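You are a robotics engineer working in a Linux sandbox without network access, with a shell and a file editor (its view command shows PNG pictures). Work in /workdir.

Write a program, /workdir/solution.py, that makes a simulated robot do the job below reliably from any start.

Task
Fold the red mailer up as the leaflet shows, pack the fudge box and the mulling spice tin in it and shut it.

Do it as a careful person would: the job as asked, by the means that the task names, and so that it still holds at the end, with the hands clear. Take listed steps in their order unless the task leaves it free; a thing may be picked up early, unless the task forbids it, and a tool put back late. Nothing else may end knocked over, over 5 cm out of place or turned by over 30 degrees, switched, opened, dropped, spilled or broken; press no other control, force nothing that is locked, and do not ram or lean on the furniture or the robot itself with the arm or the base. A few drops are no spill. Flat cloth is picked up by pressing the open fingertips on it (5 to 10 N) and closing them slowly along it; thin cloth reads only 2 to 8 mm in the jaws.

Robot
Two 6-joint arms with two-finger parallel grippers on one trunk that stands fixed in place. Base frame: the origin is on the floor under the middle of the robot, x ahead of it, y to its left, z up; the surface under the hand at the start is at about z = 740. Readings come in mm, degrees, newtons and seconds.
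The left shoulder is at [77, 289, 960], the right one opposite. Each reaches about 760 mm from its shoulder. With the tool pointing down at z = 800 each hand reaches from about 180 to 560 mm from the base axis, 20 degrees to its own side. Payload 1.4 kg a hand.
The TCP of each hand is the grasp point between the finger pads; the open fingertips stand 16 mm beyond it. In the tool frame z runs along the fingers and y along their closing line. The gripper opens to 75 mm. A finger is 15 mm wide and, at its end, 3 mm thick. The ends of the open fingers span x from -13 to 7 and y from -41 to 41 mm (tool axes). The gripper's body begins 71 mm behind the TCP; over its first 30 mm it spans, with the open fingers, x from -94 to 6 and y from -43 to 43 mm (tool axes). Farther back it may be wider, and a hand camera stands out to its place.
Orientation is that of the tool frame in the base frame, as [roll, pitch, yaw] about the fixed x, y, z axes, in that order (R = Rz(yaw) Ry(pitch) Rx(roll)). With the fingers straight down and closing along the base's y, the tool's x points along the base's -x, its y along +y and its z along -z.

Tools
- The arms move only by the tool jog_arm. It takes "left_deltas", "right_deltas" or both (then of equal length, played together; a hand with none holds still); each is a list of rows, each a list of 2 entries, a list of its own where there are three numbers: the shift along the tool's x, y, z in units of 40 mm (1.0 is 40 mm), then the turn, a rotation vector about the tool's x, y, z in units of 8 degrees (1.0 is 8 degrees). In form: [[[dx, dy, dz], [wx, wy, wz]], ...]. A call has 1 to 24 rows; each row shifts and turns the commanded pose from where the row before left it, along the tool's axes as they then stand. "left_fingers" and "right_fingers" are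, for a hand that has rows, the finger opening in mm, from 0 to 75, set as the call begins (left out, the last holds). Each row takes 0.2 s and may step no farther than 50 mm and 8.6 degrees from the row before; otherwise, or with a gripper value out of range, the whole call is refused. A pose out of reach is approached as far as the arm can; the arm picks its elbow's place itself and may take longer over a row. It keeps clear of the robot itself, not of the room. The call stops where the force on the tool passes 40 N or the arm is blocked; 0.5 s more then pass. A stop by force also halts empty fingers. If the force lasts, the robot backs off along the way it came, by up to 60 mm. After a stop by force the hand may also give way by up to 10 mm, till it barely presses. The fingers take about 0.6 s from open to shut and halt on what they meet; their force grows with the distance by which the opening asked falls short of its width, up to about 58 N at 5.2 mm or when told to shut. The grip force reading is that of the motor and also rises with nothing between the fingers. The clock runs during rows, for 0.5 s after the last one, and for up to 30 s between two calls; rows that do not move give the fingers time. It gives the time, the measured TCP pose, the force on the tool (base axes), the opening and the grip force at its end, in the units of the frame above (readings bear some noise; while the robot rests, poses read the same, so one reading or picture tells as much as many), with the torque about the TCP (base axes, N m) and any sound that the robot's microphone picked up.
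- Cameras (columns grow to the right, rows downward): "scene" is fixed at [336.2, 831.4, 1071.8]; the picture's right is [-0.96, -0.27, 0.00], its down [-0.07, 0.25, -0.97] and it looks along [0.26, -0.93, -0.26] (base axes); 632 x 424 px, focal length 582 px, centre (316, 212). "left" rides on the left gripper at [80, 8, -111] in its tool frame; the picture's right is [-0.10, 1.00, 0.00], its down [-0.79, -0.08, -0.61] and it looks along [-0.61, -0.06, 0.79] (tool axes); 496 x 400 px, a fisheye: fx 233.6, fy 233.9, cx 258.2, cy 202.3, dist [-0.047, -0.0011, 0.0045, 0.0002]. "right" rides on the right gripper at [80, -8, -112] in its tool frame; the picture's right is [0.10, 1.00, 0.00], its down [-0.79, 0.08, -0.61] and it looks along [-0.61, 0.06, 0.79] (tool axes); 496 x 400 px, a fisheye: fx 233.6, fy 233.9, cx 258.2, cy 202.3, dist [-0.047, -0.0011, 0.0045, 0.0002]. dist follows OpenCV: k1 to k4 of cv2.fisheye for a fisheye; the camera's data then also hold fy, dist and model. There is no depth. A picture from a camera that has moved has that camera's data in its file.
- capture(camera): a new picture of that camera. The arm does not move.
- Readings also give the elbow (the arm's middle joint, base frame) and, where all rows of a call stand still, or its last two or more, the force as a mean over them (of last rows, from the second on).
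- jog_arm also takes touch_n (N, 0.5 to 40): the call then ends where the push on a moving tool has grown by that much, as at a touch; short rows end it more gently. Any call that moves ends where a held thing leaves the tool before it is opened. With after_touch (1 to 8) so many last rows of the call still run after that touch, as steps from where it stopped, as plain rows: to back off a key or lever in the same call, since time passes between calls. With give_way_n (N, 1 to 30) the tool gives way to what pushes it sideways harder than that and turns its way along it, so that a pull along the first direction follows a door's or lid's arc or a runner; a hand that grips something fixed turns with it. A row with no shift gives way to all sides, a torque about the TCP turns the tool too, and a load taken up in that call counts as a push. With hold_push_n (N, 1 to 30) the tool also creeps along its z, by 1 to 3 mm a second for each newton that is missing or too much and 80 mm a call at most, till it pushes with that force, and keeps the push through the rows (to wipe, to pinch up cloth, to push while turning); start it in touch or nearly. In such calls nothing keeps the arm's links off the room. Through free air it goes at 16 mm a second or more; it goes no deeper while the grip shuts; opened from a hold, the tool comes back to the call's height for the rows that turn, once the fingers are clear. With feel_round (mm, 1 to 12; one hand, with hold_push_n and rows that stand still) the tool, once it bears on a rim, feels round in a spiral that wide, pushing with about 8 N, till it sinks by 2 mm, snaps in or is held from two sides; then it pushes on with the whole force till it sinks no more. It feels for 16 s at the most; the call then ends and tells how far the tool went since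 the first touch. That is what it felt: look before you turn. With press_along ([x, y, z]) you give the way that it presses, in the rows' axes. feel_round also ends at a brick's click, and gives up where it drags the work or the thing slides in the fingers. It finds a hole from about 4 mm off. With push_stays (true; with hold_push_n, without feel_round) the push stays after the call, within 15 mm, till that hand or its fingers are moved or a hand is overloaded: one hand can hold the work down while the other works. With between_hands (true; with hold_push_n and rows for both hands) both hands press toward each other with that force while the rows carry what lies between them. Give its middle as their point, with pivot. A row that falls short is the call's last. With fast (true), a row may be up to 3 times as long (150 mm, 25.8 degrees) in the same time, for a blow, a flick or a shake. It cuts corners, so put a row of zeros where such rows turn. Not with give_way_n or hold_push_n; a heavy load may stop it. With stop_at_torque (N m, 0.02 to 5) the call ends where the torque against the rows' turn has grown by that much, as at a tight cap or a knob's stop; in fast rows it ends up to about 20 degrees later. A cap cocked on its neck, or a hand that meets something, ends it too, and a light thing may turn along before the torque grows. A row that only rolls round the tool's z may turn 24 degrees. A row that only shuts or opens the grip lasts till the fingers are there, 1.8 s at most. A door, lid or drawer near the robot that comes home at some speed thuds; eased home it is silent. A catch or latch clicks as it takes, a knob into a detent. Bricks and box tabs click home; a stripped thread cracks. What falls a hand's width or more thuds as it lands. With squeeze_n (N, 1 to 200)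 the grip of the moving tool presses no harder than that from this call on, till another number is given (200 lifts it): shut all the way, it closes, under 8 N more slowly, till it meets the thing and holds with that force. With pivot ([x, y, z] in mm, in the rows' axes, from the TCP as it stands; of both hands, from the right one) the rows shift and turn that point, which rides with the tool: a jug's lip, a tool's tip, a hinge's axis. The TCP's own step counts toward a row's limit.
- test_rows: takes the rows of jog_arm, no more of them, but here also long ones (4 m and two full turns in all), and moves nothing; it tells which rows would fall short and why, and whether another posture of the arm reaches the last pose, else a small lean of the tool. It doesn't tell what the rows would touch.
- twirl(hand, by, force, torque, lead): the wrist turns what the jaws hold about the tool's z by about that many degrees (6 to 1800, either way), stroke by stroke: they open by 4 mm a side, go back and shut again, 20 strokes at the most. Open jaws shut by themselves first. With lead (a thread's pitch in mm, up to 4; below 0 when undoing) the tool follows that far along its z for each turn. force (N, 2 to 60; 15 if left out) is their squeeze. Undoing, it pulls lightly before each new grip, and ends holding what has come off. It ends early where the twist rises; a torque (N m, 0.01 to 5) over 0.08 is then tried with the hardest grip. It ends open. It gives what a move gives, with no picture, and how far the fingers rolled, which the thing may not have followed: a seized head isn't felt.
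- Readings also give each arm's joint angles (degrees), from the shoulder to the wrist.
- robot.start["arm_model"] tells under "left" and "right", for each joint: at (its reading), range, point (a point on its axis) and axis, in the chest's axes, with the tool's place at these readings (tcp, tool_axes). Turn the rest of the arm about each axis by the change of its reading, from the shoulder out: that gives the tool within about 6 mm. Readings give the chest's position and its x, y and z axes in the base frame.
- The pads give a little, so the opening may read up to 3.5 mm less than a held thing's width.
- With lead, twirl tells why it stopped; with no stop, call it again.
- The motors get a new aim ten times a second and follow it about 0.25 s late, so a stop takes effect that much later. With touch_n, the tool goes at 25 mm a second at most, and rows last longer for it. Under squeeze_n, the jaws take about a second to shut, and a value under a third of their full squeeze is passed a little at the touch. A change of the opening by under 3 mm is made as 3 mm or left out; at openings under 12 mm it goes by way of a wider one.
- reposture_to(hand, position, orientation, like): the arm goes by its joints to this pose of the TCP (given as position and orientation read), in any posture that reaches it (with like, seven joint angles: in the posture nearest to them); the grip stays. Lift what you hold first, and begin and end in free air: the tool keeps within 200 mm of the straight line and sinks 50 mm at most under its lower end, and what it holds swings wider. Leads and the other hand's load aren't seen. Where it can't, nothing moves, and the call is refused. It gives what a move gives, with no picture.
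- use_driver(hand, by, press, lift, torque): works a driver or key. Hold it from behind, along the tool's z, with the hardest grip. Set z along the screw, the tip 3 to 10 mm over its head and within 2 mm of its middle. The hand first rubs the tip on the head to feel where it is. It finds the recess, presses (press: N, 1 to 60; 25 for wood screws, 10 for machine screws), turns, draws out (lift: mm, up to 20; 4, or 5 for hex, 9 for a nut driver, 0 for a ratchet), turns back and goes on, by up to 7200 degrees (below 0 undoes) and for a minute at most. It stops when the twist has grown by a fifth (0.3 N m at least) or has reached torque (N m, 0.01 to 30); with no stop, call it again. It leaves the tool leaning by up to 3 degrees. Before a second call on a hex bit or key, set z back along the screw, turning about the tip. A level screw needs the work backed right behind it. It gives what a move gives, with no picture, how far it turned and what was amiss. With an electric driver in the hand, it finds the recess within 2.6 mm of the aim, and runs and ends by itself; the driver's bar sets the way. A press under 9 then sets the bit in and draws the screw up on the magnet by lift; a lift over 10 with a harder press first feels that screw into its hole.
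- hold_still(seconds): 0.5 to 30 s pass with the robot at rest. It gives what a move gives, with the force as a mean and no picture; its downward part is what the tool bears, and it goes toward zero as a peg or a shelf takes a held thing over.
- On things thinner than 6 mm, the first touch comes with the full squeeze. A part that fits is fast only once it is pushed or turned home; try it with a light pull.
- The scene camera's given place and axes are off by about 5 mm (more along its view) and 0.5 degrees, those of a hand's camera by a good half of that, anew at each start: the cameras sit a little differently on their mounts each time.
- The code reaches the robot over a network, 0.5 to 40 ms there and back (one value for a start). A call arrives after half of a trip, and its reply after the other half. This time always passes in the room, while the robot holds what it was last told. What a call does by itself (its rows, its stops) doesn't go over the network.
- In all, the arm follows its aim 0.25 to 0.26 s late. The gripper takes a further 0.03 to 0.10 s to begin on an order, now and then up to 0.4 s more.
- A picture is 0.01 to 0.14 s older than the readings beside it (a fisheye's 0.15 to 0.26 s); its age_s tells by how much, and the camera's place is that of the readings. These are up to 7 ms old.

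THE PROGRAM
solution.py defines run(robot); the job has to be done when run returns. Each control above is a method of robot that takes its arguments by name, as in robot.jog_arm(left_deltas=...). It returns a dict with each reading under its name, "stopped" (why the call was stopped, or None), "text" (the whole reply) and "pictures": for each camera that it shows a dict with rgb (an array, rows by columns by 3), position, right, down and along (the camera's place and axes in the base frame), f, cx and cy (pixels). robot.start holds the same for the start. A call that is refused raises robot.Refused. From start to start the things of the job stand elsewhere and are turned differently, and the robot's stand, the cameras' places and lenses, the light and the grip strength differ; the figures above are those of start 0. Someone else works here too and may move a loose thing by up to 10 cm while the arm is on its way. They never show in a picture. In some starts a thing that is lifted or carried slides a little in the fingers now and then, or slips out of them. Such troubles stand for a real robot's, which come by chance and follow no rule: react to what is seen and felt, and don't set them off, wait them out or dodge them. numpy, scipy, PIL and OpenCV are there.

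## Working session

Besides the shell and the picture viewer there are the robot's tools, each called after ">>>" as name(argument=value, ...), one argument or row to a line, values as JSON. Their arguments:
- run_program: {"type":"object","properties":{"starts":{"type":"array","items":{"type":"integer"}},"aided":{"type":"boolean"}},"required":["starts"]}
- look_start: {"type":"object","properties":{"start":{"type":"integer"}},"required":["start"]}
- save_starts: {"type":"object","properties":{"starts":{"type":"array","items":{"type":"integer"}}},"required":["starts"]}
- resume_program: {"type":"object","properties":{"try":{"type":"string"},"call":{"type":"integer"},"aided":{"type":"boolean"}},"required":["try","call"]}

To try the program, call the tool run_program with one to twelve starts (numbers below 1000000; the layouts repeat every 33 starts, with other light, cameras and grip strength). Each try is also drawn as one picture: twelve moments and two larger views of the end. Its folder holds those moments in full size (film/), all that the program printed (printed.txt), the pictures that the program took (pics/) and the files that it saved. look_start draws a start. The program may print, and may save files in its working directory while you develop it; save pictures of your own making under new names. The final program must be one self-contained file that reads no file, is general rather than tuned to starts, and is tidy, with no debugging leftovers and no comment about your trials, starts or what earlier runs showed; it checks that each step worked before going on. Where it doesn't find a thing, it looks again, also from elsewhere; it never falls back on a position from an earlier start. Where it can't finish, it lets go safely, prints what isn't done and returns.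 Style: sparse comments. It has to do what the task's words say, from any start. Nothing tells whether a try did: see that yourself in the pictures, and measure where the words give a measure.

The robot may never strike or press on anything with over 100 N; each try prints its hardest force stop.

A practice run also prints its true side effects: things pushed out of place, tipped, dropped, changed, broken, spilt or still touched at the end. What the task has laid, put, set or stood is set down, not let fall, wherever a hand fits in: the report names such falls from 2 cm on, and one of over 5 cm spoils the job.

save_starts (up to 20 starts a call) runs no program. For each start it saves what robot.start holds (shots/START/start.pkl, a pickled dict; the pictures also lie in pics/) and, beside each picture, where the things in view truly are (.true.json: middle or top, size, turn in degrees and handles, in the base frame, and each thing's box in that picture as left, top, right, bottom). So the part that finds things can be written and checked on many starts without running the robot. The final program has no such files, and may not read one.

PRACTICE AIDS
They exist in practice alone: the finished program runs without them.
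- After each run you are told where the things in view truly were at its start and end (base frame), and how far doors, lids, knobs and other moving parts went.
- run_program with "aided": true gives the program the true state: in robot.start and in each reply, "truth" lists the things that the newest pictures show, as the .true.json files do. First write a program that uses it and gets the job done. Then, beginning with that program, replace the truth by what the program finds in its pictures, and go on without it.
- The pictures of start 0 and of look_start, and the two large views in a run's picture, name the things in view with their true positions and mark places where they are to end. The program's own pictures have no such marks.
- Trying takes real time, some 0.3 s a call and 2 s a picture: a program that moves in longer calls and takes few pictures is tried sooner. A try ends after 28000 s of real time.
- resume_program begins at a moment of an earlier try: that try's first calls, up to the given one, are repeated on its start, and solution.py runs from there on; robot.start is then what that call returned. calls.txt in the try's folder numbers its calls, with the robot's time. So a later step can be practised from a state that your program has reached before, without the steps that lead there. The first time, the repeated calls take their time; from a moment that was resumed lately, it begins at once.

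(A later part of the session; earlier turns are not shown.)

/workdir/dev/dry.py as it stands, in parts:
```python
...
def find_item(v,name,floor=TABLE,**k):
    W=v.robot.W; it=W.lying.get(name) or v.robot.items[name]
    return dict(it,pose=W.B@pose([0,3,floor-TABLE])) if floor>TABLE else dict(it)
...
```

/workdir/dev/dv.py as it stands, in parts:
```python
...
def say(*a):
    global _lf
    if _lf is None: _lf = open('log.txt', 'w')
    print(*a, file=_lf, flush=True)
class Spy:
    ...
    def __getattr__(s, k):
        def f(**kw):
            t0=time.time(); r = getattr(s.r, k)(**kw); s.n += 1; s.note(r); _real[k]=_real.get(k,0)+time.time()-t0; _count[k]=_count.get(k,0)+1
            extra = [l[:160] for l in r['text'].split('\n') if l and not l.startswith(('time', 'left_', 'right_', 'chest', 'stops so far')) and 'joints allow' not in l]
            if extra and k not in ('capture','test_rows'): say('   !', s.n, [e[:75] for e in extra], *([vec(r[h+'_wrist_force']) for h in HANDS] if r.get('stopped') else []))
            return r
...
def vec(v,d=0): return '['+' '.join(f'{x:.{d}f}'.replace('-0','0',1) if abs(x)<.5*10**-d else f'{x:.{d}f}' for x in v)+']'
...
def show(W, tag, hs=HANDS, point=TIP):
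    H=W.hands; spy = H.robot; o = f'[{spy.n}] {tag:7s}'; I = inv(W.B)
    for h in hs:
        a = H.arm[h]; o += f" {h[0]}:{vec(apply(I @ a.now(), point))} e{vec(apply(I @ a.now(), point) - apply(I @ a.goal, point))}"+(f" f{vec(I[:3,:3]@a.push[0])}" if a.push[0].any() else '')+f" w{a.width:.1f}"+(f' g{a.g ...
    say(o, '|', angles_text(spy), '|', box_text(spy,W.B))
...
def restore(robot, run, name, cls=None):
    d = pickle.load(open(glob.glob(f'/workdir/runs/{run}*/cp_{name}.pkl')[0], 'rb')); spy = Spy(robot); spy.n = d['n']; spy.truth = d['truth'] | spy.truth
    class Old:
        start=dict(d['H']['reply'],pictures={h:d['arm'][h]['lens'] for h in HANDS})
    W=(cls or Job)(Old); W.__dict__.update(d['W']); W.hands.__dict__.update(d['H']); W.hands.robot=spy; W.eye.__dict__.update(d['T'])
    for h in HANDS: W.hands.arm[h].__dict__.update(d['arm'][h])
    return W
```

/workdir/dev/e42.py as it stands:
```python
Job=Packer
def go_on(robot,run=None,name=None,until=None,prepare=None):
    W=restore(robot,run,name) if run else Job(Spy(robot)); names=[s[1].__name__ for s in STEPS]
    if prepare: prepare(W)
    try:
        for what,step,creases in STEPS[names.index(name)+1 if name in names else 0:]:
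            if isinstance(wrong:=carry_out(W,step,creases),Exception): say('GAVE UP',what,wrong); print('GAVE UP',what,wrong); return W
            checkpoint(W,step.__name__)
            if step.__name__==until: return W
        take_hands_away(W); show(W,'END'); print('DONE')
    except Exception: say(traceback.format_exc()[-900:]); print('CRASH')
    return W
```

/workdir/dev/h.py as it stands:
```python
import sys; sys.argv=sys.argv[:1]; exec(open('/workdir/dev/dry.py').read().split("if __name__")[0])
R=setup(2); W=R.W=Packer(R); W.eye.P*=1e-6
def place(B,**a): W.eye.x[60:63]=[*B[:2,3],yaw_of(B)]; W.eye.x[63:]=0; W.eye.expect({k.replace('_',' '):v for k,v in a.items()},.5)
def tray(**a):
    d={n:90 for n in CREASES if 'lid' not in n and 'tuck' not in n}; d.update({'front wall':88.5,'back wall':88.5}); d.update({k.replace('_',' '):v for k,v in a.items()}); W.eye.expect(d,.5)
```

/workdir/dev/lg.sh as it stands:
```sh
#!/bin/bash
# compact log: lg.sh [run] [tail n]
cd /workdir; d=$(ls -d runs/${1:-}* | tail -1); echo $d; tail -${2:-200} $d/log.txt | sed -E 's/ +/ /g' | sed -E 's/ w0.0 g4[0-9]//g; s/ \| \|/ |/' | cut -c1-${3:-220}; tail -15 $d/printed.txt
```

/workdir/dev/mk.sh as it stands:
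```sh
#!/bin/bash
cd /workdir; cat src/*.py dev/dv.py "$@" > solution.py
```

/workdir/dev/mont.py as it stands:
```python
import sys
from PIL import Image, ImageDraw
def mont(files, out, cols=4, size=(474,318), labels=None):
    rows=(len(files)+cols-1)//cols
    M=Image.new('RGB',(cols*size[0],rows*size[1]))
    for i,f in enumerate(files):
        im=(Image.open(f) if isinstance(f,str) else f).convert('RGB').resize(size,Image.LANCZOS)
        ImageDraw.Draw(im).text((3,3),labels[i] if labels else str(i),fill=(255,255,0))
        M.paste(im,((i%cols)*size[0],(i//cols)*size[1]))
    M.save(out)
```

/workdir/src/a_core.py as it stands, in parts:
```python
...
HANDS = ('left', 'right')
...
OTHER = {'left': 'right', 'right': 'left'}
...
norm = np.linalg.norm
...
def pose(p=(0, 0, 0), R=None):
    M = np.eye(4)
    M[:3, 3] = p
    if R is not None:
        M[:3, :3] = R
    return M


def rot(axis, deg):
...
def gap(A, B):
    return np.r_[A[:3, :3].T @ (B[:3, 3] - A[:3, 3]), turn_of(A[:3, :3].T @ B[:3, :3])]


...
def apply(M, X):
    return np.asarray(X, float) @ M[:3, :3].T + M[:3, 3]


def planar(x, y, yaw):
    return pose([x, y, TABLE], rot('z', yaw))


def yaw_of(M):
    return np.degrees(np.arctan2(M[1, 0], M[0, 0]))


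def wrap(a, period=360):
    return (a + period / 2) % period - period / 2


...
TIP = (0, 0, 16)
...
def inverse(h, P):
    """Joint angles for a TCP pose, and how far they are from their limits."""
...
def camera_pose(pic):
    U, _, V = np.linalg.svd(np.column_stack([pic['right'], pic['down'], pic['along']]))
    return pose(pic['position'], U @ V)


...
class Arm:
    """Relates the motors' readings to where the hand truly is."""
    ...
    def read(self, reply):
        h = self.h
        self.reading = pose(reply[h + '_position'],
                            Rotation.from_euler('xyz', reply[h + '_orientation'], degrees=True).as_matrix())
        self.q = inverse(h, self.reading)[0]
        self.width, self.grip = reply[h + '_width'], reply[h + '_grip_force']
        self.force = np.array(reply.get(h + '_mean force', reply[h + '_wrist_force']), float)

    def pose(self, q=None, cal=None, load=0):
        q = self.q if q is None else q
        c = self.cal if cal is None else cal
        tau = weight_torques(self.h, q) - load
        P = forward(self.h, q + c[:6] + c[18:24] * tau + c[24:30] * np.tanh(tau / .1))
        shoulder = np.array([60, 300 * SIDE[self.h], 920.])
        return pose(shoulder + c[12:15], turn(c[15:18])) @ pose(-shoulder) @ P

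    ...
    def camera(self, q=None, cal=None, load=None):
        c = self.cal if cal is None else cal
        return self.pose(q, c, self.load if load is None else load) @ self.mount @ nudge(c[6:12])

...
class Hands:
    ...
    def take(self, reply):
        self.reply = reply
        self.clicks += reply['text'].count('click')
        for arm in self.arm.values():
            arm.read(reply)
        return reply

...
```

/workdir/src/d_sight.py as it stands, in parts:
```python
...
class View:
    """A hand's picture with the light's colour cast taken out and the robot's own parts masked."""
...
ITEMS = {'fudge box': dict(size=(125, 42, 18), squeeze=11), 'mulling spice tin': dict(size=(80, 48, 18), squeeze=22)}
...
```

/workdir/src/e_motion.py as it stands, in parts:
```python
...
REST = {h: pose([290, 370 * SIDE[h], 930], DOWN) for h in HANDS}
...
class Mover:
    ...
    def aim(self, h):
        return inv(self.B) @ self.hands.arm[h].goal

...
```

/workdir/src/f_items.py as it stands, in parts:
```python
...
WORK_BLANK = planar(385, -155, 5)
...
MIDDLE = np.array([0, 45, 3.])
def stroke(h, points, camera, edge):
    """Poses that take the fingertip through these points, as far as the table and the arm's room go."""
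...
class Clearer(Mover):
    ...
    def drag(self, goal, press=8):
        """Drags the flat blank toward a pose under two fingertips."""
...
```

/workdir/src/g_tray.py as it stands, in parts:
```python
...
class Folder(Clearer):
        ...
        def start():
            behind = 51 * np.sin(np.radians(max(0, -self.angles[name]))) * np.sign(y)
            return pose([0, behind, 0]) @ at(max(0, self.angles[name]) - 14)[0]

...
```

```bash
cd /workdir; cat > dev/ib.py <<'E'
"""item benchmark over saved pictures"""
import glob,json,sys,os,time
os.chdir('/workdir')
for f in sorted(glob.glob('src/*.py')): exec(compile(open(f).read(),f,'exec'))
np.set_printoptions(precision=1, suppress=True, linewidth=220)
from PIL import Image
def load(f):
    p=json.load(open(f[:-4]+'.json')); p['rgb']=np.array(Image.open(f).convert('RGB')); return p
class A: pass
def fake_view(f,white=None,width=75):
    pic=load(f); h='left' if 'left' in os.path.basename(f) else 'right'
    import pickle
    st=pickle.load(open('shots/0/start.pkl','rb')); H=A(); H.arm={k:Arm(k,st) for k in HANDS}; H.picture=lambda n:pic
    arm=H.arm[h]; arm.white=white; arm.lens=pic; arm.width=width; C=camera_pose(pic); arm.camera=lambda *a,**k:C
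    m=H.arm[OTHER[h]]; m.q=inverse(m.h,REST[m.h])[0]; m.reading=REST[m.h]
    return View(H,h)
def views(run):
    for d in sorted(glob.glob(f'runs/{run}*')):
        white={h:fake_view(f'{d}/pics/000_{h}.png').arm.white for h in HANDS}
        for f in sorted(glob.glob(d+'/pics/*_left.png')+glob.glob(d+'/pics/*_right.png')):
            yield d,f,fake_view(f,white['left' if 'left' in os.path.basename(f) else 'right'])
if __name__=='__main__':
    last=None
    for d,f,v in views(sys.argv[1]):
        if d!=last: print('\n',d,end=' '); last=d
        C=v.camera()
        for n in ITEMS:
            it=find_item(v,n)
            if it: print(f"{os.path.basename(f)[:5]}{n[0]}({it['pose'][0,3]:.0f},{it['pose'][1,3]:.0f})e{it['error']:.1f}d{norm(it['pose'][:3,3]-C[:3,3]):.0f}",end=' ')
E
time python dev/ib.py 077 2>&1 | cut -c1-1500
```

```text
 runs/077_start0 000_lf(515,285)e2.2d476 000_lm(660,-450)e0.4d795 000_rf(506,269)e0.7d879 000_rm(580,-402)e0.9d538 001_lf(515,285)e2.3d476 001_lm(660,-449)e0.4d795 002_rf(504,268)e0.7d877 002_rm(580,-402)e0.9d538 007_lf(516,276)e2.7d383 010_lm(670,-515)e2.3d773 015_lf(542,290)e0.6d413 015_lm(718,-539)e0.4d968 017_rf(511,273)e2.0d377 020_rf(525,253)e1.6d466 025_rf(500,237)e1.3d625 025_rm(585,-403)e1.7d470 027_lf(528,298)e1.1d208 037_lf(406,478)e1.2d205 042_rf(790,-154)e2.9d398 042_rm(605,-402)e1.9d191 054_rf(804,149)e1.4d843 054_rm(387,-484)e1.9d188 059_rf(759,-92)e2.7d339 066_rf(804,178)e1.7d692 066_rm(392,-493)e1.7d323 067_lm(427,-580)e1.2d761 070_rf(770,339)e2.1d777 080_lm(424,-573)e0.5d751 084_rm(392,-495)e2.8d322 091_lm(418,-607)e0.6d749 101_lm(414,-621)e0.5d739 105_rm(395,-489)e2.0d289 119_rm(428,-547)e1.3d476 122_rm(398,-488)e2.2d290 135_rm(428,-548)e2.0d477 155_lf(575,639)e2.0d885 170_rf(736,156)e2.5d704 172_rm(389,-492)e2.9d255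 187_rf(783,-670)e2.3d667 203_lf(538,-296)e1.8d488 212_rf(366,429)e1.6d737 217_rf(387,354)e1.3d528 220_rf(784,428)e1.5d865 245_lf(365,4)e3.1d243 247_lm(450,-648)e1.5d894 250_lf(369,-36)e2.8d277 260_lf(368,-8)e1.8d381 262_lf(371,-26)e1.8d400 267_lf(373,-49)e2.6d367 293_lf(357,-10)e3.0d298 299_lf(710,-38)e3.2d495 305_rf(374,449)e0.9d826 310_rf(372,352)e1.5d675 329_rf(730,-32)e1.4d501 336_lf(408,478)e1.0d209 348_lf(421,-29)e0.3d258 351_rf(809,169)e1.8d842 351_rm(390,-486)e1.4d211 365_lf(245,-415)e3.2d614 376_rf(819,184)e1.9d577 376_rm(385,13)e3.1d3
 runs/077_start1 000_lf(304,368)e0.6d361 000_lm(366,-217)e0.9d555 000_rf(325,395)e1.7d605 000_rm(405,-222)e0.9d381 001_lf(304,368)e0.5d361 001_lm(366,-217)e0.9d555 002_rf(324,398)e1.8d607 002_rm(405,-223)e0.9d382 007_lf(315,368)e2.0d365 010_lm(382,-224)e1.1d515 015_lf(304,367)e2.0d283 017_rf(719,27)e3.0d452 017_rm(395,-216)e2.4d368 020_rm(412,-235)e0.9d318 022_lf(302,362)e1.3d203 032_lf(397,479)e1.0d208 036_rm(396,-237)e1.5d207 046_rm(407,-490)e1.2d208 052_rf(420,570)e2.0d711 061_lf(645,12)e2.0d477 076_rm(419,-486)e1.4d324 088_rf(752,496)e2.0d910 088_rm(419,-488)e1.4d325 104_rf(631,315)e2.7d486 127_rf(633,306)e3.0d478 156_rf(176,120)e3.1d411 158_rf(492,552)e1.4d928 160_rm(414,-487)e1.5d268 177_rf(732,-32)e2.1d598 192_lf(732,-509)e1.6d770 199_rf(413,301)e1.6d596 205_rf(703,488)e1.3d816 207_rf(364,-84)e2.8d249 211_rf(725,440)e1.8d744 217_rf(660,489)e2.2d739 219_rf(372,311)e1.2d505 225_lf(674,-594)e1.3d922 231_lf(785,-539)e0.9d874 236_lf(810,-591)e1.2d908 240_lf(762,-375)e2.6d723 246_lf(782,-421)e1.8d915 248_lf(782,-372)e1.9d879 253_lf(350,50)e3.1d267 279_lf(357,22)e2.3d272 290_rf(337,124)e2.2d498 296_rf(338,129)e2.5d445 318_rf(748,-115)e1.5d528 325_lf(397,479)e1.1d210 336_lf(424,4)e0.5d250 339_rm(407,-492)e1.2d208 374_lf(824,103)e1.9d456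 402_lf(828,-488)e1.3d840 408_rf(817,411)e0.9d783 436_rf(720,62)e1.5d489 438_rf(721,51)e2.0d481 445_rf(724,386)e2.3d633 447_rf(750,403)e2.2d669 449_rf(764,416)e2.2d696 454_rf(760,424)e2.1d705 459_rf(763,427)e2.0d712 471_rf(803,562)e0.9d972 
 runs/077_start11 000_rf(820,18)e1.0d877 002_rf(819,19)e0.9d877 007_lm(617,-383)e0.6d547 010_lm(619,-403)e0.9d630 012_lm(622,-407)e0.6d588 015_lf(689,235)e0.5d539 015_lm(606,-361)e0.8d775 017_rf(661,274)e0.5d533 020_rf(674,291)e0.6d605 022_rf(658,275)e0.5d547 025_rf(648,250)e0.6d715 025_rm(610,-337)e1.7d472 029_lf(651,244)e1.8d221 043_lf(395,486)e1.4d213 047_rm(603,-341)e1.7d199 059_rf(809,-4)e1.5d738 059_rm(406,-487)e1.5d195 070_rf(381,474)e1.9d795 070_rm(414,-477)e0.9d357 071_lm(401,-519)e1.1d622 082_lm(400,-510)e0.9d656 091_rf(565,395)e2.3d699 092_lm(401,-511)e1.0d644 096_rm(411,-480)e2.9d302 110_rm(418,-479)e2.6d302 143_lf(400,441)e2.2d617 161_lf(408,461)e2.1d639 178_rm(413,-482)e2.5d255 194_rf(727,-23)e2.7d589 213_lf(542,-268)e1.4d472 221_rf(399,458)e1.1d754 226_rf(398,519)e0.6d680 229_rf(477,443)e3.0d660 231_rf(383,495)e1.1d742 257_lm(399,-495)e1.2d741 260_lf(359,-7)e2.8d254 306_lf(366,-29)e2.2d318 312_lf(729,-31)e2.8d512 320_rf(365,383)e1.1d761 325_rf(373,374)e1.5d693 349_rf(729,-117)e1.2d495 356_lf(410,485)e0.9d209 370_lf(435,-25)e0.6d258 373_rm(405,-486)e1.2d210 390_lf(260,-401)e2.7d605 
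 runs/077_start18 000_lm(638,-293)e0.6d958 000_rf(671,305)e1.7d988 001_lm(637,-292)e0.6d957 002_rf(674,310)e1.6d992 007_lm(605,-276)e1.1d481 010_lm(593,-225)e1.8d496 012_lm(613,-271)e1.0d512 015_lf(623,300)e1.2d490 015_lm(615,-266)e0.8d709 017_rf(654,288)e0.7d530 020_rf(668,269)e2.1d573 022_rf(660,273)e0.7d540 025_rf(644,269)e0.6d730 025_rm(593,-312)e2.3d464 027_lf(661,290)e1.8d174 040_lf(379,474)e1.6d173 044_rf(804,-651)e2.5d502 044_rm(605,-316)e2.2d191 051_rm(498,-306)e1.2d202 062_rm(384,-480)e1.2d203 075_rf(777,40)e1.4d684 076_lm(401,-482)e1.9d482 082_rf(777,-239)e2.1d579 088_lm(411,-459)e1.5d596 092_rf(769,-667)e2.5d668 092_rm(394,-499)e2.7d318 101_rf(775,-653)e1.4d722 104_rf(772,-671)e2.4d676 104_rm(379,-484)e3.0d305 114_rf(777,-662)e1.5d731 131_lf(379,482)e2.0d640 148_rm(383,-485)e3.1d265 179_lf(804,-545)e1.4d853 186_rf(616,333)e1.6d654 192_rf(689,472)e1.6d804 206_rf(690,485)e1.4d763 212_lf(811,-406)e2.2d796 220_lf(801,-532)e1.3d955 220_lm(386,-418)e1.4d669 233_lf(747,-301)e1.9d799 235_lf(357,14)e1.9d362 240_lf(354,33)e2.6d288 265_lf(349,33)e2.9d266 271_lf(812,-554)e1.5d873 279_rf(365,562)e1.4d934 284_rf(367,530)e2.0d846 304_rf(779,-614)e1.6d757 311_lf(818,120)e1.7d650 321_lf(418,2)e0.6d249 324_rf(417,-124)e2.9d424 324_rm(385,-480)e1.2d207 377_lf(763,-229)e1.5d592 386_lf(825,-495)e1.3d857 393_rf(773,-285)e2.8d395 412_rf(815,-630)e1.4d907 420_rf(825,101)e1.6d571 428_rf(381,-109)e3.0d238 447_rf(396,-115)e3.2d287 
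 runs/077_start3 000_rf(493,314)e0.4d670 000_rm(421,-361)e0.9d474 002_rf(493,314)e0.4d670 002_rm(421,-361)e0.9d474 010_lm(416,-313)e1.8d567 015_lf(544,297)e0.6d419 017_rf(507,298)e0.5d391 017_rm(443,-363)e2.5d459 020_rf(536,347)e1.9d524 022_rf(480,266)e0.6d642 022_rm(426,-378)e1.1d343 025_lf(530,291)e1.2d199 035_lf(384,491)e2.5d195 040_rm(414,-370)e2.2d213 044_rf(337,594)e0.8d1063 044_rm(424,-378)e1.9d203 055_rf(801,328)e2.0d970 055_rm(402,-480)e1.4d204 060_rf(538,511)e2.2d735 067_rf(796,254)e1.2d772 067_rm(414,-471)e1.1d301 068_lf(507,-642)e2.0d788 068_lm(408,-493)e1.7d630 071_rf(194,210)e2.6d501 078_rf(545,572)e1.8d859 079_lf(647,-595)e1.8d796 079_lm(404,-473)e1.2d630 082_rf(813,284)e2.1d713 088_rf(798,275)e2.2d696 089_lm(409,-483)e1.2d621 093_rf(798,247)e2.4d759 093_rm(415,-463)e2.1d304 106_rf(338,386)e2.1d658 109_rm(413,-464)e2.1d304 118_rf(339,389)e2.1d661 121_rf(782,-266)e2.4d477 138_lf(396,470)e2.0d648 142_rf(805,-249)e2.6d487 160_lf(398,460)e2.1d642 164_rf(805,-246)e2.6d488 181_lf(401,472)e2.1d653 196_rm(424,-472)e0.8d416 200_rm(414,-472)e1.9d260 216_rf(793,198)e1.6d779 220_rm(429,-489)e2.6d314 247_rf(349,353)e1.4d519 264_lf(791,-378)e2.6d759 272_lm(397,-435)e1.5d682 275_lf(353,-5)e2.5d250 285_lf(731,-318)e1.5d805 287_lf(413,-487)e0.8d859 292_lf(432,-539)e1.9d856 321_lf(361,8)e2.8d288 337_rf(358,515)e1.1d891 342_rf(352,493)e2.0d811 366_rf(732,10)e1.8d513 373_lf(388,490)e2.4d207 377_rf(379,537)e1.2d809 381_lf(360,14)e1.9d285 
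 runs/077_start30 000_lf(442,260)e0.6d419 000_lm(466,-422)e0.8d641 000_rf(813,58)e0.8d963 001_lf(459,272)e2.0d432 001_lm(466,-422)e0.8d641 002_rf(815,56)e0.8d963 008_lf(451,262)e0.5d426 008_lm(469,-423)e1.0d496 010_lf(815,-73)e2.7d509 010_lm(488,-431)e1.4d580 013_lf(432,265)e0.7d330 015_rf(454,321)e2.5d516 018_rf(470,403)e2.7d700 020_rf(433,310)e1.6d660 020_rm(521,-433)e0.8d429 023_lf(432,260)e1.4d209 035_lf(393,487)e1.5d210 047_lm(471,-425)e1.1d450 
 runs/077_start5 000_lf(398,351)e0.9d384 000_lm(598,-259)e0.8d640 001_lf(399,352)e0.9d384 001_lm(598,-258)e0.7d639 007_lf(384,330)e2.1d434 007_lm(597,-279)e0.9d476 010_lm(569,-253)e1.9d470 012_lf(406,351)e0.7d329 012_lm(634,-288)e0.7d730 017_rf(406,362)e2.2d626 022_rf(723,56)e1.9d651 022_rm(580,-287)e1.0d445 025_lf(403,352)e1.6d204 036_lf(401,480)e1.1d207 041_rf(159,-286)e2.4d478 041_rm(579,-288)e1.3d208 051_rm(398,-483)e1.2d207 064_rf(398,453)e0.8d767 070_rf(400,449)e2.3d770 072_rf(381,392)e1.2d712 075_rf(389,412)e0.9d759 082_rf(378,392)e1.2d711 084_rf(395,409)e1.4d761 089_rf(390,419)e1.0d766 093_lm(420,-500)e1.2d639 095_lm(445,-525)e1.4d535 098_lf(364,423)e1.9d653 100_lm(406,-414)e2.5d473 
 runs/077_start7 000_lf(547,342)e2.1d514 000_lm(451,-378)e0.5d655 000_rf(569,241)e0.6d896 000_rm(443,-381)e1.9d455 001_lf(547,343)e2.1d514 001_lm(451,-378)e0.5d655 002_rf(569,239)e0.5d893 002_rm(443,-381)e1.9d455 014_lf(566,350)e0.6d441 016_rm(428,-334)e1.6d355 019_rf(790,277)e1.5d675 024_rf(674,454)e0.6d874 024_rm(448,-352)e0.6d354 026_lf(562,355)e0.7d210 038_lf(409,486)e1.1d208 042_rm(439,-355)e1.1d200 044_rm(440,-355)e1.2d208 057_rf(782,-172)e2.3d587 057_rm(415,-493)e1.3d210 068_rf(801,237)e1.6d779 068_rm(408,-488)e0.7d347 069_lm(426,-535)e0.7d709 073_rf(472,543)e0.7d813 080_rf(461,549)e1.7d726 091_rf(815,292)e2.0d614 101_rf(804,275)e1.2d689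 106_rm(406,-483)e1.5d318 121_rm(403,-484)e1.5d317 154_lf(370,384)e2.3d562 172_rm(407,-484)e1.6d269 192_rm(424,-499)e2.6d326 206_lf(535,-260)e1.4d462 214_rf(775,312)e1.3d695 220_rf(683,325)e1.9d631 222_rf(477,565)e0.9d826 234_rf(390,294)e1.3d493 241_lf(677,-583)e1.3d905 249_lm(437,-571)e0.9d822 264_lf(360,50)e2.7d325 305_rf(347,587)e1.7d960 310_rf(380,317)e1.6d636 342_lf(408,485)e1.5d208 357_lf(434,-17)e0.4d257 360_rf(781,-169)e1.8d590 360_rm(414,-494)e1.3d212 455_rf(750,-576)e1.3d828 471_rf(798,266)e1.5d592 473_rf(799,261)e1.3d602 475_rf(806,267)e1.4d621 477_rf(813,259)e1.5d630 479_rf(812,259)e1.4d634 490_rf(814,288)e1.2d762 
real	1m7.759s
user	1m5.595s
sys	0m8.118s
```

```bash
cd /workdir; grep -h "left the tool\|slid\|slip" runs/077*/log.txt | cut -c1-130 | head -30; grep -n "drag\|look\| ! " runs/077_start5/log.txt | sed -n 9,20p | cut -c1-170; python - <<'E'
import sys,glob; sys.path.insert(0,'dev')
from mont import mont
from PIL import Image
fs=sorted(glob.glob('runs/077_start5/film/0[4-7]*.png'))+['runs/077_start5/L49_ok.jpg' if glob.glob('runs/077_start5/L49_ok.jpg') else sorted(glob.glob('runs/077_start5/L4?_ok.jpg'))[-1],'runs/077_start5/L51_LOST.jpg']
print(fs)
mont([Image.open(f) for f in fs],'dev/a.png',3,(520,380),[f[-14:] for f in fs])
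E
```

```text
   ! 241 ['stopped in row 5 (left hand): the held thing left the tool; the commanded p'] [0 0 0] [1 1 0]
   ! 245 ['stopped in row 5 (left hand): the held thing left the tool; the commanded p'] [-0 0 1] [0 0 0]
   ! 282 ['stopped in row 4 (right hand): the held thing left the tool; the commanded '] [1 1 -1] [-0 -1 3]
   ! 283 ['stopped (right hand): the held thing left the tool; the commanded pose is n'] [0 0 0] [0 0 0]
   ! 423 ['stopped in row 2 (right hand): the held thing left the tool; the commanded '] [0 0 0] [-1 0 2]
   ! 227 ['stopped in row 5 (left hand): the held thing left the tool; the commanded p'] [0 0 -2] [0 0 0]
   ! 231 ['stopped in row 4 (left hand): the held thing left the tool; the commanded p'] [0 1 -1] [0 0 1]
   ! 267 ['stopped in row 5 (right hand): the held thing left the tool; the commanded '] [0 1 1] [-0 -1 1]
   ! 271 ['heard: click, click', 'stopped in row 4 (right hand): the held thing left the tool; the commanded '] [0 1 0] [-1 0 0]
   ! 402 ['stopped in row 2 (right hand): the held thing left the tool; the commanded '] [0 1 -1] [-1 -1 2]
   ! 407 ['stopped in row 3 (right hand): the held thing left the tool; the commanded '] [0 0 -2] [-1 -1 2]
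   ! 250 ['stopped in row 5 (left hand): the held thing left the tool; the commanded p'] [0 0 0] [0 0 0]
   ! 254 ['stopped in row 5 (left hand): the held thing left the tool; the commanded p'] [-1 1 2] [1 -1 1]
   ! 295 ['stopped in row 4 (right hand): the held thing left the tool; the commanded '] [0 0 0] [0 -0 1]
   ! 299 ['stopped in row 4 (right hand): the held thing left the tool; the commanded '] [1 0 1] [0 0 -2]
   ! 264 ['stopped in row 4 (left hand): the held thing left the tool; the commanded p'] [0 -1 0] [0 1 0]
   ! 268 ['stopped in row 4 (left hand): the held thing left the tool; the commanded p'] [-1 0 0] [0 0 1]
   ! 311 ['stopped in row 6 (right hand): the held thing left the tool; the commanded '] [0 -0 0] [-1 -1 0]
   ! 315 ['stopped in row 4 (right hand): the held thing left the tool; the commanded '] [0 0 1] [1 0 0]
   ! 316 ['stopped (right hand): the held thing left the tool; the commanded pose is n'] [-1 0 0] [-1 0 -1]
   ! 244 ['stopped in row 4 (left hand): the held thing left the tool; the commanded p'] [-1 0 2] [-1 -1 1]
   ! 282 ['stopped in row 4 (right hand): the held thing left the tool; the commanded '] [0 1 1] [0 0 0]
9:[18] look r ok 206/1/238 s2 d[0.7 0.0 -0.1 0.0 0.1 0.0]  | [1.9 -1.3 0.2]
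18:drag [-114   86] [190   0] 15 of 16
19:[45] look r ok 209/2/264 s4 d[-0.2 0.0 -0.7 0.0 0.0 0.1]  | [1.8 -1.1 0.2]
20:[51] look r BAD 20/156/180 s40  | [-95.4 -23.9 -57.8]
21:[51] look r BAD 20/157/181 s33  | [-95.4 -23.9 -57.8]
22:[51] look r LOST 38/133/181 s14  | [-95.4 -23.9 -57.8]
23:[52] look l BAD 48/157/268 s31  | [-95.4 -23.9 -57.8]
24:[52] look l BAD 49/155/268 s24  | [-95.4 -23.9 -57.8]
25:[52] look l LOST 44/158/268 s4  | [-95.4 -23.9 -57.8]
26:[55] look r BAD 52/158/260 s37  | [-95.4 -24.1 -57.7]
27:[55] look r BAD 45/146/227 s36  | [-95.4 -24.1 -57.7]
28:[55] look r LOST 50/262/378 s10  | [-95.4 -24.1 -57.7]
['runs/077_start5/film/04_59s.png', 'runs/077_start5/film/05_71s.png', 'runs/077_start5/film/06_93s.png', 'runs/077_start5/film/07_104s.png', 'runs/077_start5/L45_ok.jpg', 'runs/077_start5/L51_LOST.jpg']
```

View /workdir/dev/a.png

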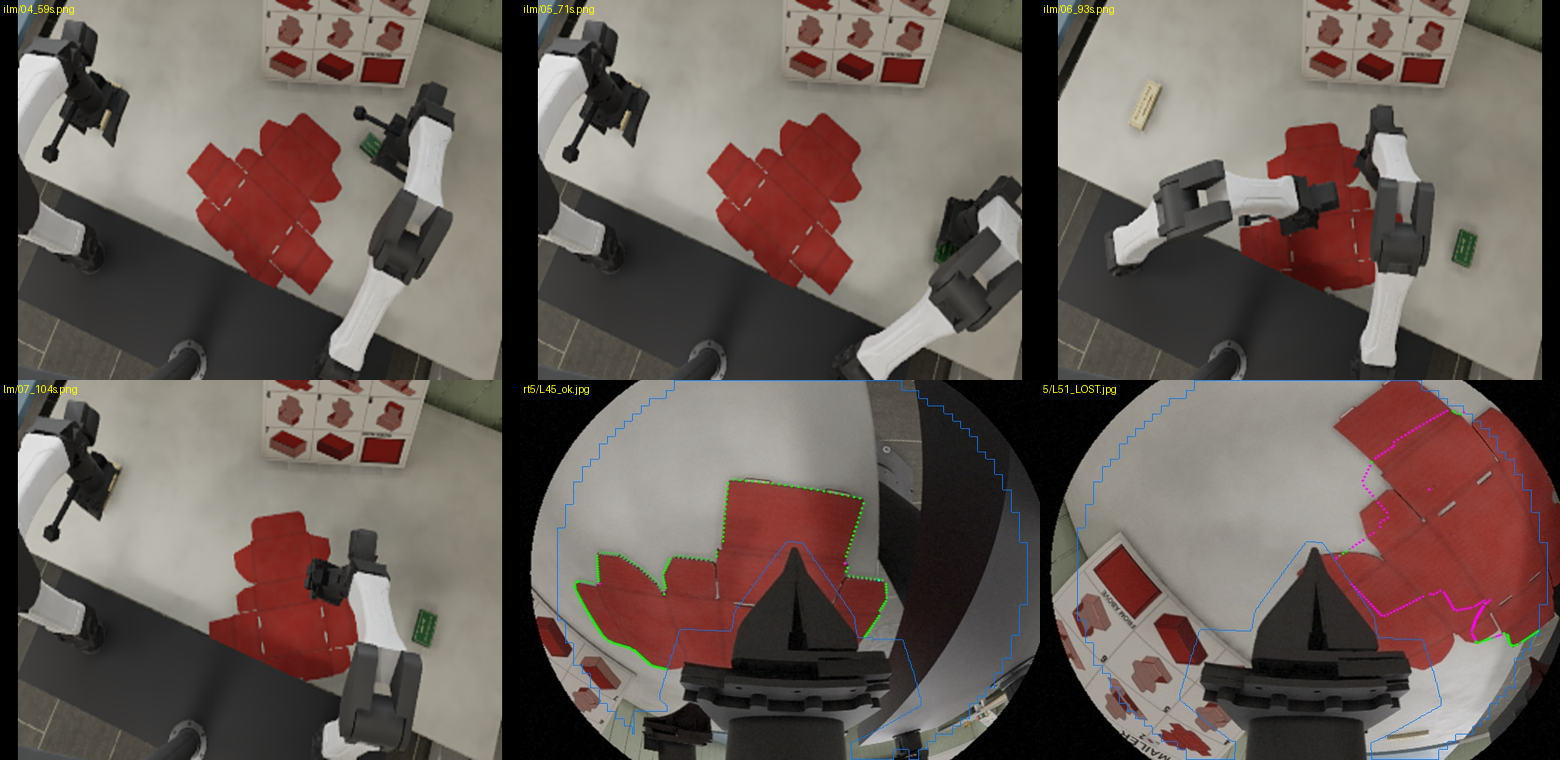

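```bash
cd /workdir; sed -n 50,68p runs/077_start5/calls.txt | cut -c1-260; ls runs/077_start5 | grep -v "^L\|^cp"; for s in 0 1 3 7 11 18; do echo start $s; awk '/CHECKPOINT set_both/,/CHECKPOINT lay_out/' runs/077_start$s/log.txt | cut -c1-140 | grep -v "^CHECK"; done
```

```text
50 96.9 s jog_arm
51 96.9 s capture
52 97.6 s capture
53 101.5 s jog_arm
54 104.2 s jog_arm
55 104.2 s capture
56 108.2 s jog_arm
57 108.2 s capture
58 112.1 s jog_arm
59 112.2 s capture
60 118.1 s jog_arm
61 118.1 s capture
62 123.5 s jog_arm
63 127.3 s jog_arm
64 127.3 s capture
65 131.9 s jog_arm
66 131.9 s capture
67 135.3 s jog_arm
68 135.3 s capture
calls.txt
film
film.png
log.txt
pics
printed.txt
solution.py
start 0
drag [-114  -86] [106 185] 10 of 10
[47] look r ok 209/1/226 s5 d[-0.9 -0.3 0.2 -0.1 -0.2 0.0]  | [7.1 2.4 -0.7]
[52] look r ok 180/0/188 s4 d[-8.7 -11.8 -9.0 0.1 0.4 -0.6]  | [3.9 0.4 -0.8]
[53] look l ok 187/0/244 s6 d[-2.5 0.2 0.8 -0.1 0.0 0.1]  | [5.5 0.1 -0.8]
drag [-106  185] [114  86] 15 of 18
[56] look r ok 182/6/235 s1 d[-0.2 0.2 -0.2 0.1 0.0 0.0]  | [5.2 0.4 -0.8]
   ! 59 ['stopped in row 24 (left hand): the force on the tool passed its limit at 40'] [0 0 0] [0 0 0]
[63] look r BAD 32/177/229 s5  | [-31.5 29.0 -38.3]
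[63] look r BAD 29/182/229 s4  | [-31.5 29.0 -38.3]
[63] look r ok 184/1/189 s9 d[-18.0 34.9 39.0 -0.4 27.8 -25.2]  | [-1.4 -5.5 -0.7]
[64] look l ok 217/0/265 s14 d[-1.2 3.4 2.0 0.1 0.0 0.1]  | [2.2 -5.6 -0.8]
drag [106 185] [114 -86] 9 of 9
travel left lack 1 ends 59 -16
[67] look r ok 167/1/211 s2 d[0.0 -0.7 -0.5 0.0 0.0 0.0]  | [2.0 -5.9 -0.9]
[72] look r ok 151/1/157 s2 d[-8.0 12.9 11.8 0.0 4.9 -5.1]  | [-4.8 -7.4 -1.0]
[73] look l ok 181/2/198 s6 d[1.3 -1.0 0.2 0.2 0.1 -0.1]  | [-4.4 -6.7 -0.9]
drag [106 185] [114 -86] 3 of 3
[76] look r ok 128/0/137 s4 d[0.3 0.0 -0.5 0.0 0.1 -0.1]  | [-4.8 -6.7 -0.8]
[81] look r ok 139/0/146 s1 d[9.8 -5.2 -7.5 0.1 -2.1 1.6]  | [-6.7 -7.6 -0.9]
[82] look l ok 167/1/182 s2 d[0.8 -0.7 -0.3 0.0 0.1 -0.1]  | [-6.5 -6.9 -0.9]
start 1
drag [-106  185] [114 -86] 9 of 9
[41] look r ok 178/1/211 s4 d[-0.9 -1.2 -0.4 -0.1 -0.2 -0.1]  | [0.2 2.0 0.2]
   ! 44 ['stopped in row 24 (left hand): the force on the tool passed its limit at 40'] [0 1 -1] [0 -1 2]
[48] look r ok 163/1/167 s11 d[-42.6 0.9 3.3 -0.3 4.9 -5.1]  | [0.6 1.1 0.2]
[49] look l ok 254/3/282 s2 d[-0.1 0.0 0.9 0.1 0.0 0.1]  | [0.8 1.1 0.2]
drag [-106  185] [114 -86] 3 of 3
[52] look r ok 128/0/135 s3 d[-0.3 0.8 -0.4 0.0 -0.1 0.0]  | [1.0 0.9 0.2]
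[57] look r ok 148/0/154 s1 d[-2.3 2.4 3.0 0.0 1.5 -1.5]  | [0.4 2.2 0.4]
[58] look l ok 236/4/273 s4 d[1.6 0.5 1.1 0.0 0.0 0.1]  | [1.7 2.0 0.3]
start 3
drag [-114   86] [190   0] 9 of 9
[48] look r ok 177/2/191 s7 d[-0.7 0.0 0.2 0.1 -0.2 0.1]  | [-4.0 -1.1 0.5]
[53] look r ok 215/1/252 s6 d[-19.4 -19.3 -14.9 0.0 -0.2 0.1]  | [-3.1 0.8 0.5]
[54] look l ok 191/3/246 s4 d[-1.0 0.8 -0.1 -0.1 -0.2 0.1]  | [-2.4 0.3 0.5]
drag [106 185] [114 -86] 11 of 11
[57] look r ok 171/6/245 s1 d[-0.2 -0.3 -0.6 0.1 0.0 0.0]  | [-2.1 0.6 0.5]
[62] look r ok 154/1/164 s5 d[-1.0 26.2 24.0 -0.1 8.2 -8.8]  | [-2.0 1.8 0.6]
[63] look l ok 191/2/215 s5 d[1.7 0.8 1.7 0.0 0.0 -0.1]  | [-0.4 2.0 0.6]
drag [106 185] [114 -86] 3 of 3
[66] look r ok 127/0/138 s5 d[-0.2 0.4 -0.5 -0.1 0.1 -0.1]  | [-0.5 1.7 0.6]
[71] look r ok 150/1/160 s2 d[-7.2 10.6 11.0 0.1 1.8 -1.8]  | [-0.5 2.7 0.4]
[72] look l ok 176/0/197 s2 d[-0.3 -0.5 -0.3 0.0 0.0 -0.1]  | [-0.9 2.9 0.4]
start 7
drag [-114  -86] [106 185] 6 of 6
[49] look r ok 190/3/213 s2 d[0.0 -0.1 0.2 0.1 -0.1 0.0]  | [-7.7 4.7 0.1]
[54] look r ok 248/0/283 s1 d[-8.6 6.8 4.5 0.1 1.9 -2.8]  | [-8.6 4.4 0.2]
[55] look l ok 203/0/226 s1 d[-0.9 -0.5 0.2 0.0 0.0 0.0]  | [-8.1 4.3 0.2]
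drag [-114   86] [114  86] 17 of 21
[58] look r ok 200/2/253 s1 d[-0.2 0.3 -0.3 -0.1 0.0 0.0]  | [-8.3 4.2 0.2]
[64] look r ok 176/0/181 s19 d[-6.3 20.0 26.3 -0.2 16.3 -13.2]  | [3.0 4.9 -0.1]
[65] look l ok 244/0/282 s9 d[1.6 3.0 1.9 -0.1 0.0 0.1]  | [5.9 5.2 0.0]
drag [-114   86] [190   0] 8 of 8
[68] look r ok 158/0/178 s3 d[0.3 0.3 -0.7 -0.1 -0.1 0.0]  | [5.6 5.2 0.0]
[73] look r ok 121/0/125 s6 d[14.4 11.1 27.2 -0.4 11.0 -4.4]  | [8.0 -1.4 -0.2]
[74] look l ok 186/0/237 s6 d[1.3 -1.0 -0.3 0.1 0.1 -0.2]  | [8.7 -0.1 -0.1]
drag [-106  185] [114 -86] 3 of 3
[77] look r ok 129/0/138 s6 d[0.0 0.2 -0.6 -0.1 0.1 -0.1]  | [8.4 -0.2 -0.1]
[82] look r ok 149/1/156 s1 d[-1.1 8.8 9.4 0.0 2.1 -2.0]  | [6.8 -1.7 -0.1]
[83] look l ok 217/6/256 s3 d[1.6 0.8 1.1 0.0 0.0 0.1]  | [8.3 -2.1 -0.2]
start 11
drag [114  86] [-114  -86] 11 of 13
[50] look r ok 125/0/128 s4 d[-0.6 -0.2 0.1 0.0 -0.2 0.1]  | [0.9 -0.9 0.1]
[55] look r ok 181/6/276 s13 d[81.3 -32.0 -25.0 -0.1 -11.0 14.0]  | [3.0 0.8 0.5]
[56] look l ok 177/1/194 s3 d[-1.6 -0.2 0.0 0.0 -0.1 0.0]  | [2.0 0.7 0.4]
drag [106 185] [114 -86] 6 of 6
[59] look r ok 110/1/112 s4 d[-1.3 -0.6 -0.7 0.2 -0.1 0.1]  | [1.5 0.4 0.3]
[64] look r ok 151/0/156 s2 d[8.5 -14.1 -13.6 0.1 -3.6 3.8]  | [-0.2 1.4 0.5]
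[65] look l ok 177/1/198 s1 d[0.7 0.5 1.2 -0.1 -0.1 0.0]  | [0.5 1.1 0.4]
drag [106 185] [114 -86] 2 of 2
[68] look r ok 119/0/125 s5 d[-1.1 0.5 -0.1 -0.1 -0.1 0.1]  | [0.6 0.6 0.4]
[73] look r ok 148/0/154 s0 d[-2.7 -2.6 -2.6 0.1 -1.2 1.1]  | [0.8 1.6 0.2]
[74] look l ok 180/0/204 s2 d[-0.3 -0.1 0.5 0.0 -0.1 -0.1]  | [0.8 1.2 0.1]
start 18
drag [190   0] [-114  -86] 15 of 15
[53] look r ok 138/1/142 s4 d[-0.1 -1.1 -0.8 0.1 0.0 0.1]  | [5.9 9.1 0.1]
[59] look r ok 188/0/227 s10 d[49.8 24.7 19.3 -0.2 -7.2 9.5]  | [-7.1 3.5 0.4]
[60] look l ok 98/0/99 s6 d[-3.4 -0.5 -1.0 0.1 -0.2 -0.1]  | [-8.4 3.4 0.2]
drag [106 185] [-114  -86] 3 of 3
[64] look r ok 149/0/154 s5 d[0.3 -0.2 -0.3 0.2 -0.1 -0.3]  | [-7.8 3.7 0.3]
[69] look r ok 203/0/220 s2 d[1.3 3.3 1.7 0.1 -0.6 0.7]  | [-7.3 0.6 0.1]
[70] look l ok 184/0/199 s5 d[-0.2 -1.6 -1.6 0.0 0.0 -0.1]  | [-8.2 1.7 0.3]
```

```bash
cd /workdir; cat > dev/t50.py <<'E'
exec(open('/workdir/dev/h.py').read())
for run,B0,spot,goal in (('077_start1',None,(-106,185),None),('077_start0','L56',(-106,185),None)):
    d=pickle.load(open(f'runs/{run}/'+('L41' if B0 is None else B0)+'.pkl','rb')); B=planar(*d['x'][60:63]); print(d['x'][60:63],d['edge'])
    off=gap(B,WORK_BLANK); middle=apply(B,MIDDLE)
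    goal=WORK_BLANK if abs(off[5])<25 else planar(365,-90,yaw_of(B) if middle[0]>400 else 5)@pose(-MIDDLE*[1,1,0])
    by=wrap(yaw_of(goal)-yaw_of(B)); shift=apply(goal,MIDDLE)-middle; count=int(max(norm(shift)/25,abs(by)/8))+1
    course=[pose(middle+shift*t,rot('z',by*t))@pose(-middle)@B for t in np.arange(count+1)/count]
    pts=[apply(M,(*spot,3)) for M in course]
    poses,_=max((stroke('left',pts,a,d['edge']) for a in (0,-50,50,-100,100)),key=lambda o:len(o[0]))
    n=0
    for P,Q in zip([poses[0]]+poses,poses):
        g=gap(P,Q); n+=np.ceil(max(norm(g[:3])/15,norm(g[3:])/7)); q,m=inverse('left',Q); print(n,apply(Q,TIP),q,round(m))
E
python dev/t50.py; grep -n "passed" runs/077_start[01]/printed.txt | head; grep -n -A3 -B3 "^4[3-5] " runs/077_start1/calls.txt | head -20
```

```text
[426.  35. -16.] 171.2
0.0 [375. 241. 743.] [ 11.  37. 110.  33.  90.   0.] 55
3.0 [360. 215. 743.] [ 16.  36. 112.  32.  90.  -0.] 56
6.0 [346. 188. 743.] [ 21.  35. 113.  32.  90.   0.] 56
9.0 [331. 161. 743.] [ 27.  35. 114.  31.  90.  -0.] 57
12.0 [317. 133. 743.] [ 33.  35. 113.  32.  90.  -0.] 56
15.0 [304. 105. 743.] [ 39.  36. 112.  32.  90.   0.] 56
18.0 [290.  77. 743.] [ 44.  37. 109.  33.  90.   0.] 55
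21.0 [276.  49. 743.] [ 49.  39. 106.  35.  90.   0.] 53
24.0 [263.  20. 743.] [ 54.  41. 102.  37.  90.  -0.] 51
[ 345.  -51. -127.] 276.0
0.0 [557. -77. 743.] [37. 66. 61. 13. 90.  0.] 22
2.0 [554. -54. 743.] [36. 62. 69.  9. 90. -0.] 30
4.0 [548. -31. 743.] [34. 58. 77.  5. 90.  0.] 39
6.0 [539. -10. 743.] [33. 54. 85.  1. 90.  0.] 48
8.0 [527.  11. 743.] [32. 52. 88.  3. 90.  0.] 53
10.0 [513.  29. 743.] [31. 51. 87. 12. 90.  0.] 51
12.0 [496.  46. 743.] [30. 51. 84. 21. 90.  0.] 47
14.0 [476.  60. 743.] [30. 51. 82. 30. 90. -0.] 44
16.0 [455.  72. 743.] [30. 53. 79. 38. 90. -0.] 40
18.0 [432.  81. 743.] [30. 54. 76. 46. 90. -0.] 37
20.0 [409.  87. 743.] [31. 53. 79. 48. 90. -0.] 40
22.0 [384.  89. 743.] [33. 49. 88. 44. 90.  0.] 44
24.0 [359.  89. 743.] [35. 45. 95. 40. 90.  0.] 48
26.0 [335.  85. 743.] [ 38.  42. 101.  38.  90.   0.] 50
28.0 [311.  78. 743.] [ 41.  39. 105.  36.  90.   0.] 52
40-40 75.1 s jog_arm
41-41 75.2 s capture
42-42 76.8 s jog_arm
43:43 78.0 s jog_arm
44:44 83.6 s jog_arm
45:45 84.4 s reposture_to
46-46 85.1 s reposture_to
47-47 86.8 s jog_arm
48-48 86.9 s capture
```

```bash
cd /workdir; python - <<'E'
import re
s=open('dev/dv.py').read()
s=s.replace("""extra = [l[:160] for l in""","""extra = [l[:400] for l in""")
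s=s.replace("""[e[:75] for e in extra]""","""[e[:60 if 'left the tool' in e else 330] for e in extra]""")
open('dev/dv.py','w').write(s)
E
cat > dev/r.py <<'E'
def run(robot):
    W=restore(robot,'077_start1','set_both_aside'); spy=W.hands.robot; take=W.hands.take
    def t(r):
        take(r); say(spy.n,r['time'],*[f"{vec(r[h+'_position'])} {vec(r[h+'_wrist_force'])} aim{vec(W.hands.arm[h].aim[:3,3])}" for h in HANDS]); return r
    W.hands.take=t
    W.drag(WORK_BLANK); show(W,'end')
E
dev/mk.sh dev/r.py
```

```text
(no output)
```

>>> resume_program(
  try="077_start1",
  call=38,
  aided=true,
)

```text
start 1: the program crashed; ended at 70 s after 0 calls; force stops 0; side effects: none; picture: runs/078_start1/film.png
truly, at the start (base frame, mm): red mailer middle [428.0, 37.0, 741.0], turned -15.0 degrees; fudge box middle [311.0, 364.0, 749.0], turned -174.0 degrees; red mailer inside top [429.0, 41.0, 743.0], turned -15.0 degrees; mulling spice tin middle [390.0, -237.0, 749.0], turned -66.0 degrees; red mailer left lid wing middle [373.0, 233.0, 741.0], turned to 0.0 degrees (shut 90.0, open 0.0); red mailer left back ear middle [340.0, 151.0, 741.0], turned to 0.0 degrees (shut 90.0, open 0.0); red mailer left front ear middle [294.0, -16.0, 741.0], turned to -0.0 degrees (shut 90.0, open 0.0); red mailer front wall middle [405.0, -48.0, 741.0], turned to 0.0 degrees (shut 90.0, open 0.0); red mailer left outer wall middle [307.0, 70.0, 741.0], turned to -0.0 degrees (shut 90.0, open 0.0); red mailer lid middle [474.0, 205.0, 741.0], turned to -0.0 degrees (shut 90.0, open 0.0); red mailer left wall top middle [274.0, 79.0, 741.0], turned to 0.0 degrees (shut 90.0, open 0.0); red mailer back wall middle [451.0, 122.0, 741.0], turned to -0.0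 degrees (shut 90.0, open 0.0); red mailer left inner wall middle [241.0, 88.0, 741.0], turned to 0.0 degrees (shut 90.0, open 0.0); red mailer tuck flap middle [496.0, 285.0, 741.0], turned to -0.0 degrees (shut 90.0, open 0.0); red mailer right front ear middle [516.0, -77.0, 741.0], turned to -0.0 degrees (shut 90.0, open 0.0); red mailer right lid wing middle [576.0, 178.0, 741.0], turned to 0.0 degrees (shut 90.0, open 0.0)
truly, at the end (base frame, mm): red mailer middle [428.0, 37.0, 741.0], turned -15.0 degrees; fudge box middle [405.0, 482.0, 749.0], turned -180.0 degrees; red mailer inside top [429.0, 41.0, 743.0], turned -15.0 degrees; mulling spice tin middle [405.0, -482.0, 749.0], turned -1.0 degrees; red mailer left lid wing middle [373.0, 233.0, 741.0], turned to 0.0 degrees (shut 90.0, open 0.0); red mailer tuck flap middle [496.0, 285.0, 741.0], turned to -0.0 degrees (shut 90.0, open 0.0); red mailer left back ear middle [340.0, 151.0, 741.0], turned to 0.0 degrees (shut 90.0, open 0.0); red mailer lid middle [474.0, 205.0, 741.0], turned to -0.0 degrees (shut 90.0, open 0.0); red mailer left inner wall middle [241.0, 88.0, 741.0], turned to 0.0 degrees (shut 90.0, open 0.0); red mailer left wall top middle [274.0, 79.0, 741.0], turned to 0.0 degrees (shut 90.0, open 0.0); red mailer back wall middle [451.0, 122.0, 741.0], turned to -0.0 degrees (shut 90.0, open 0.0); red mailer left outer wall middle [307.0, 70.0, 741.0], turned to -0.0 degrees (shut 90.0, open 0.0); red mailer front wall middle [405.0, -48.0, 741.0], turned to 0.0 degrees (shut 90.0, open 0.0); red mailer right lid wing middle [576.0, 178.0, 741.0], turned to 0.0 degrees (shut 90.0, open 0.0); red mailer left front ear middle [294.0, -16.0, 741.0], turned to -0.0 degrees (shut 90.0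, open 0.0); red mailer right front ear middle [516.0, -77.0, 741.0], turned to -0.0 degrees (shut 90.0, open 0.0)
truly, parts that move: red mailer left lid wing turns from 90 (shut) to 0 (open) degrees: 0 at the start, 0 to 0 on the way, 0 at the end; red mailer left back ear turns from 90 (shut) to 0 (open) degrees: 0 at the start, 0 to 0 on the way, 0 at the end; red mailer left front ear turns from 90 (shut) to 0 (open) degrees: -0 at the start, -0 to -0 on the way, -0 at the end; red mailer front wall turns from 90 (shut) to 0 (open) degrees: 0 at the start, 0 to 0 on the way, 0 at the end; red mailer left outer wall turns from 90 (shut) to 0 (open) degrees: -0 at the start, -0 to -0 on the way, -0 at the end; red mailer lid turns from 90 (shut) to 0 (open) degrees: -0 at the start, -0 to -0 on the way, -0 at the end; red mailer left wall top turns from 90 (shut) to 0 (open) degrees: 0 at the start, 0 to 0 on the way, 0 at the end; red mailer back wall turns from 90 (shut) to 0 (open) degrees: -0 at the start, -0 to -0 on the way, -0 at the end
Traceback (most recent call last):
  File "solution.py", line 2180, in run
    W=restore(robot,'077_start1','set_both_aside'); spy=W.hands.robot; take=W.hands.take
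  File "solution.py", line 2176, in restore
    W=(cls or Job)(Old); W.__dict__.update(d['W']); W.hands.__dict__.update(d['H']); W.hands.robot=spy; W.eye.__dict__.update(d['T'])
              ^^^
NameError: name 'Job' is not defined
```

```bash
cd /workdir; dev/lg.sh "" 30 400
```

```text
runs/078_start1
Traceback (most recent call last):
  File "solution.py", line 2180, in run
    W=restore(robot,'077_start1','set_both_aside'); spy=W.hands.robot; take=W.hands.take
  File "solution.py", line 2176, in restore
    W=(cls or Job)(Old); W.__dict__.update(d['W']); W.hands.__dict__.update(d['H']); W.hands.robot=spy; W.eye.__dict__.update(d['T'])
              ^^^
NameError: name 'Job' is not definedtail: cannot open 'runs/078_start1/log.txt' for reading: No such file or directory
```

```bash
cd /workdir; cat dev/e42.py >> dev/dv.py; : > dev/e42.py; dev/mk.sh dev/r.py
```

```text
(no output)
```

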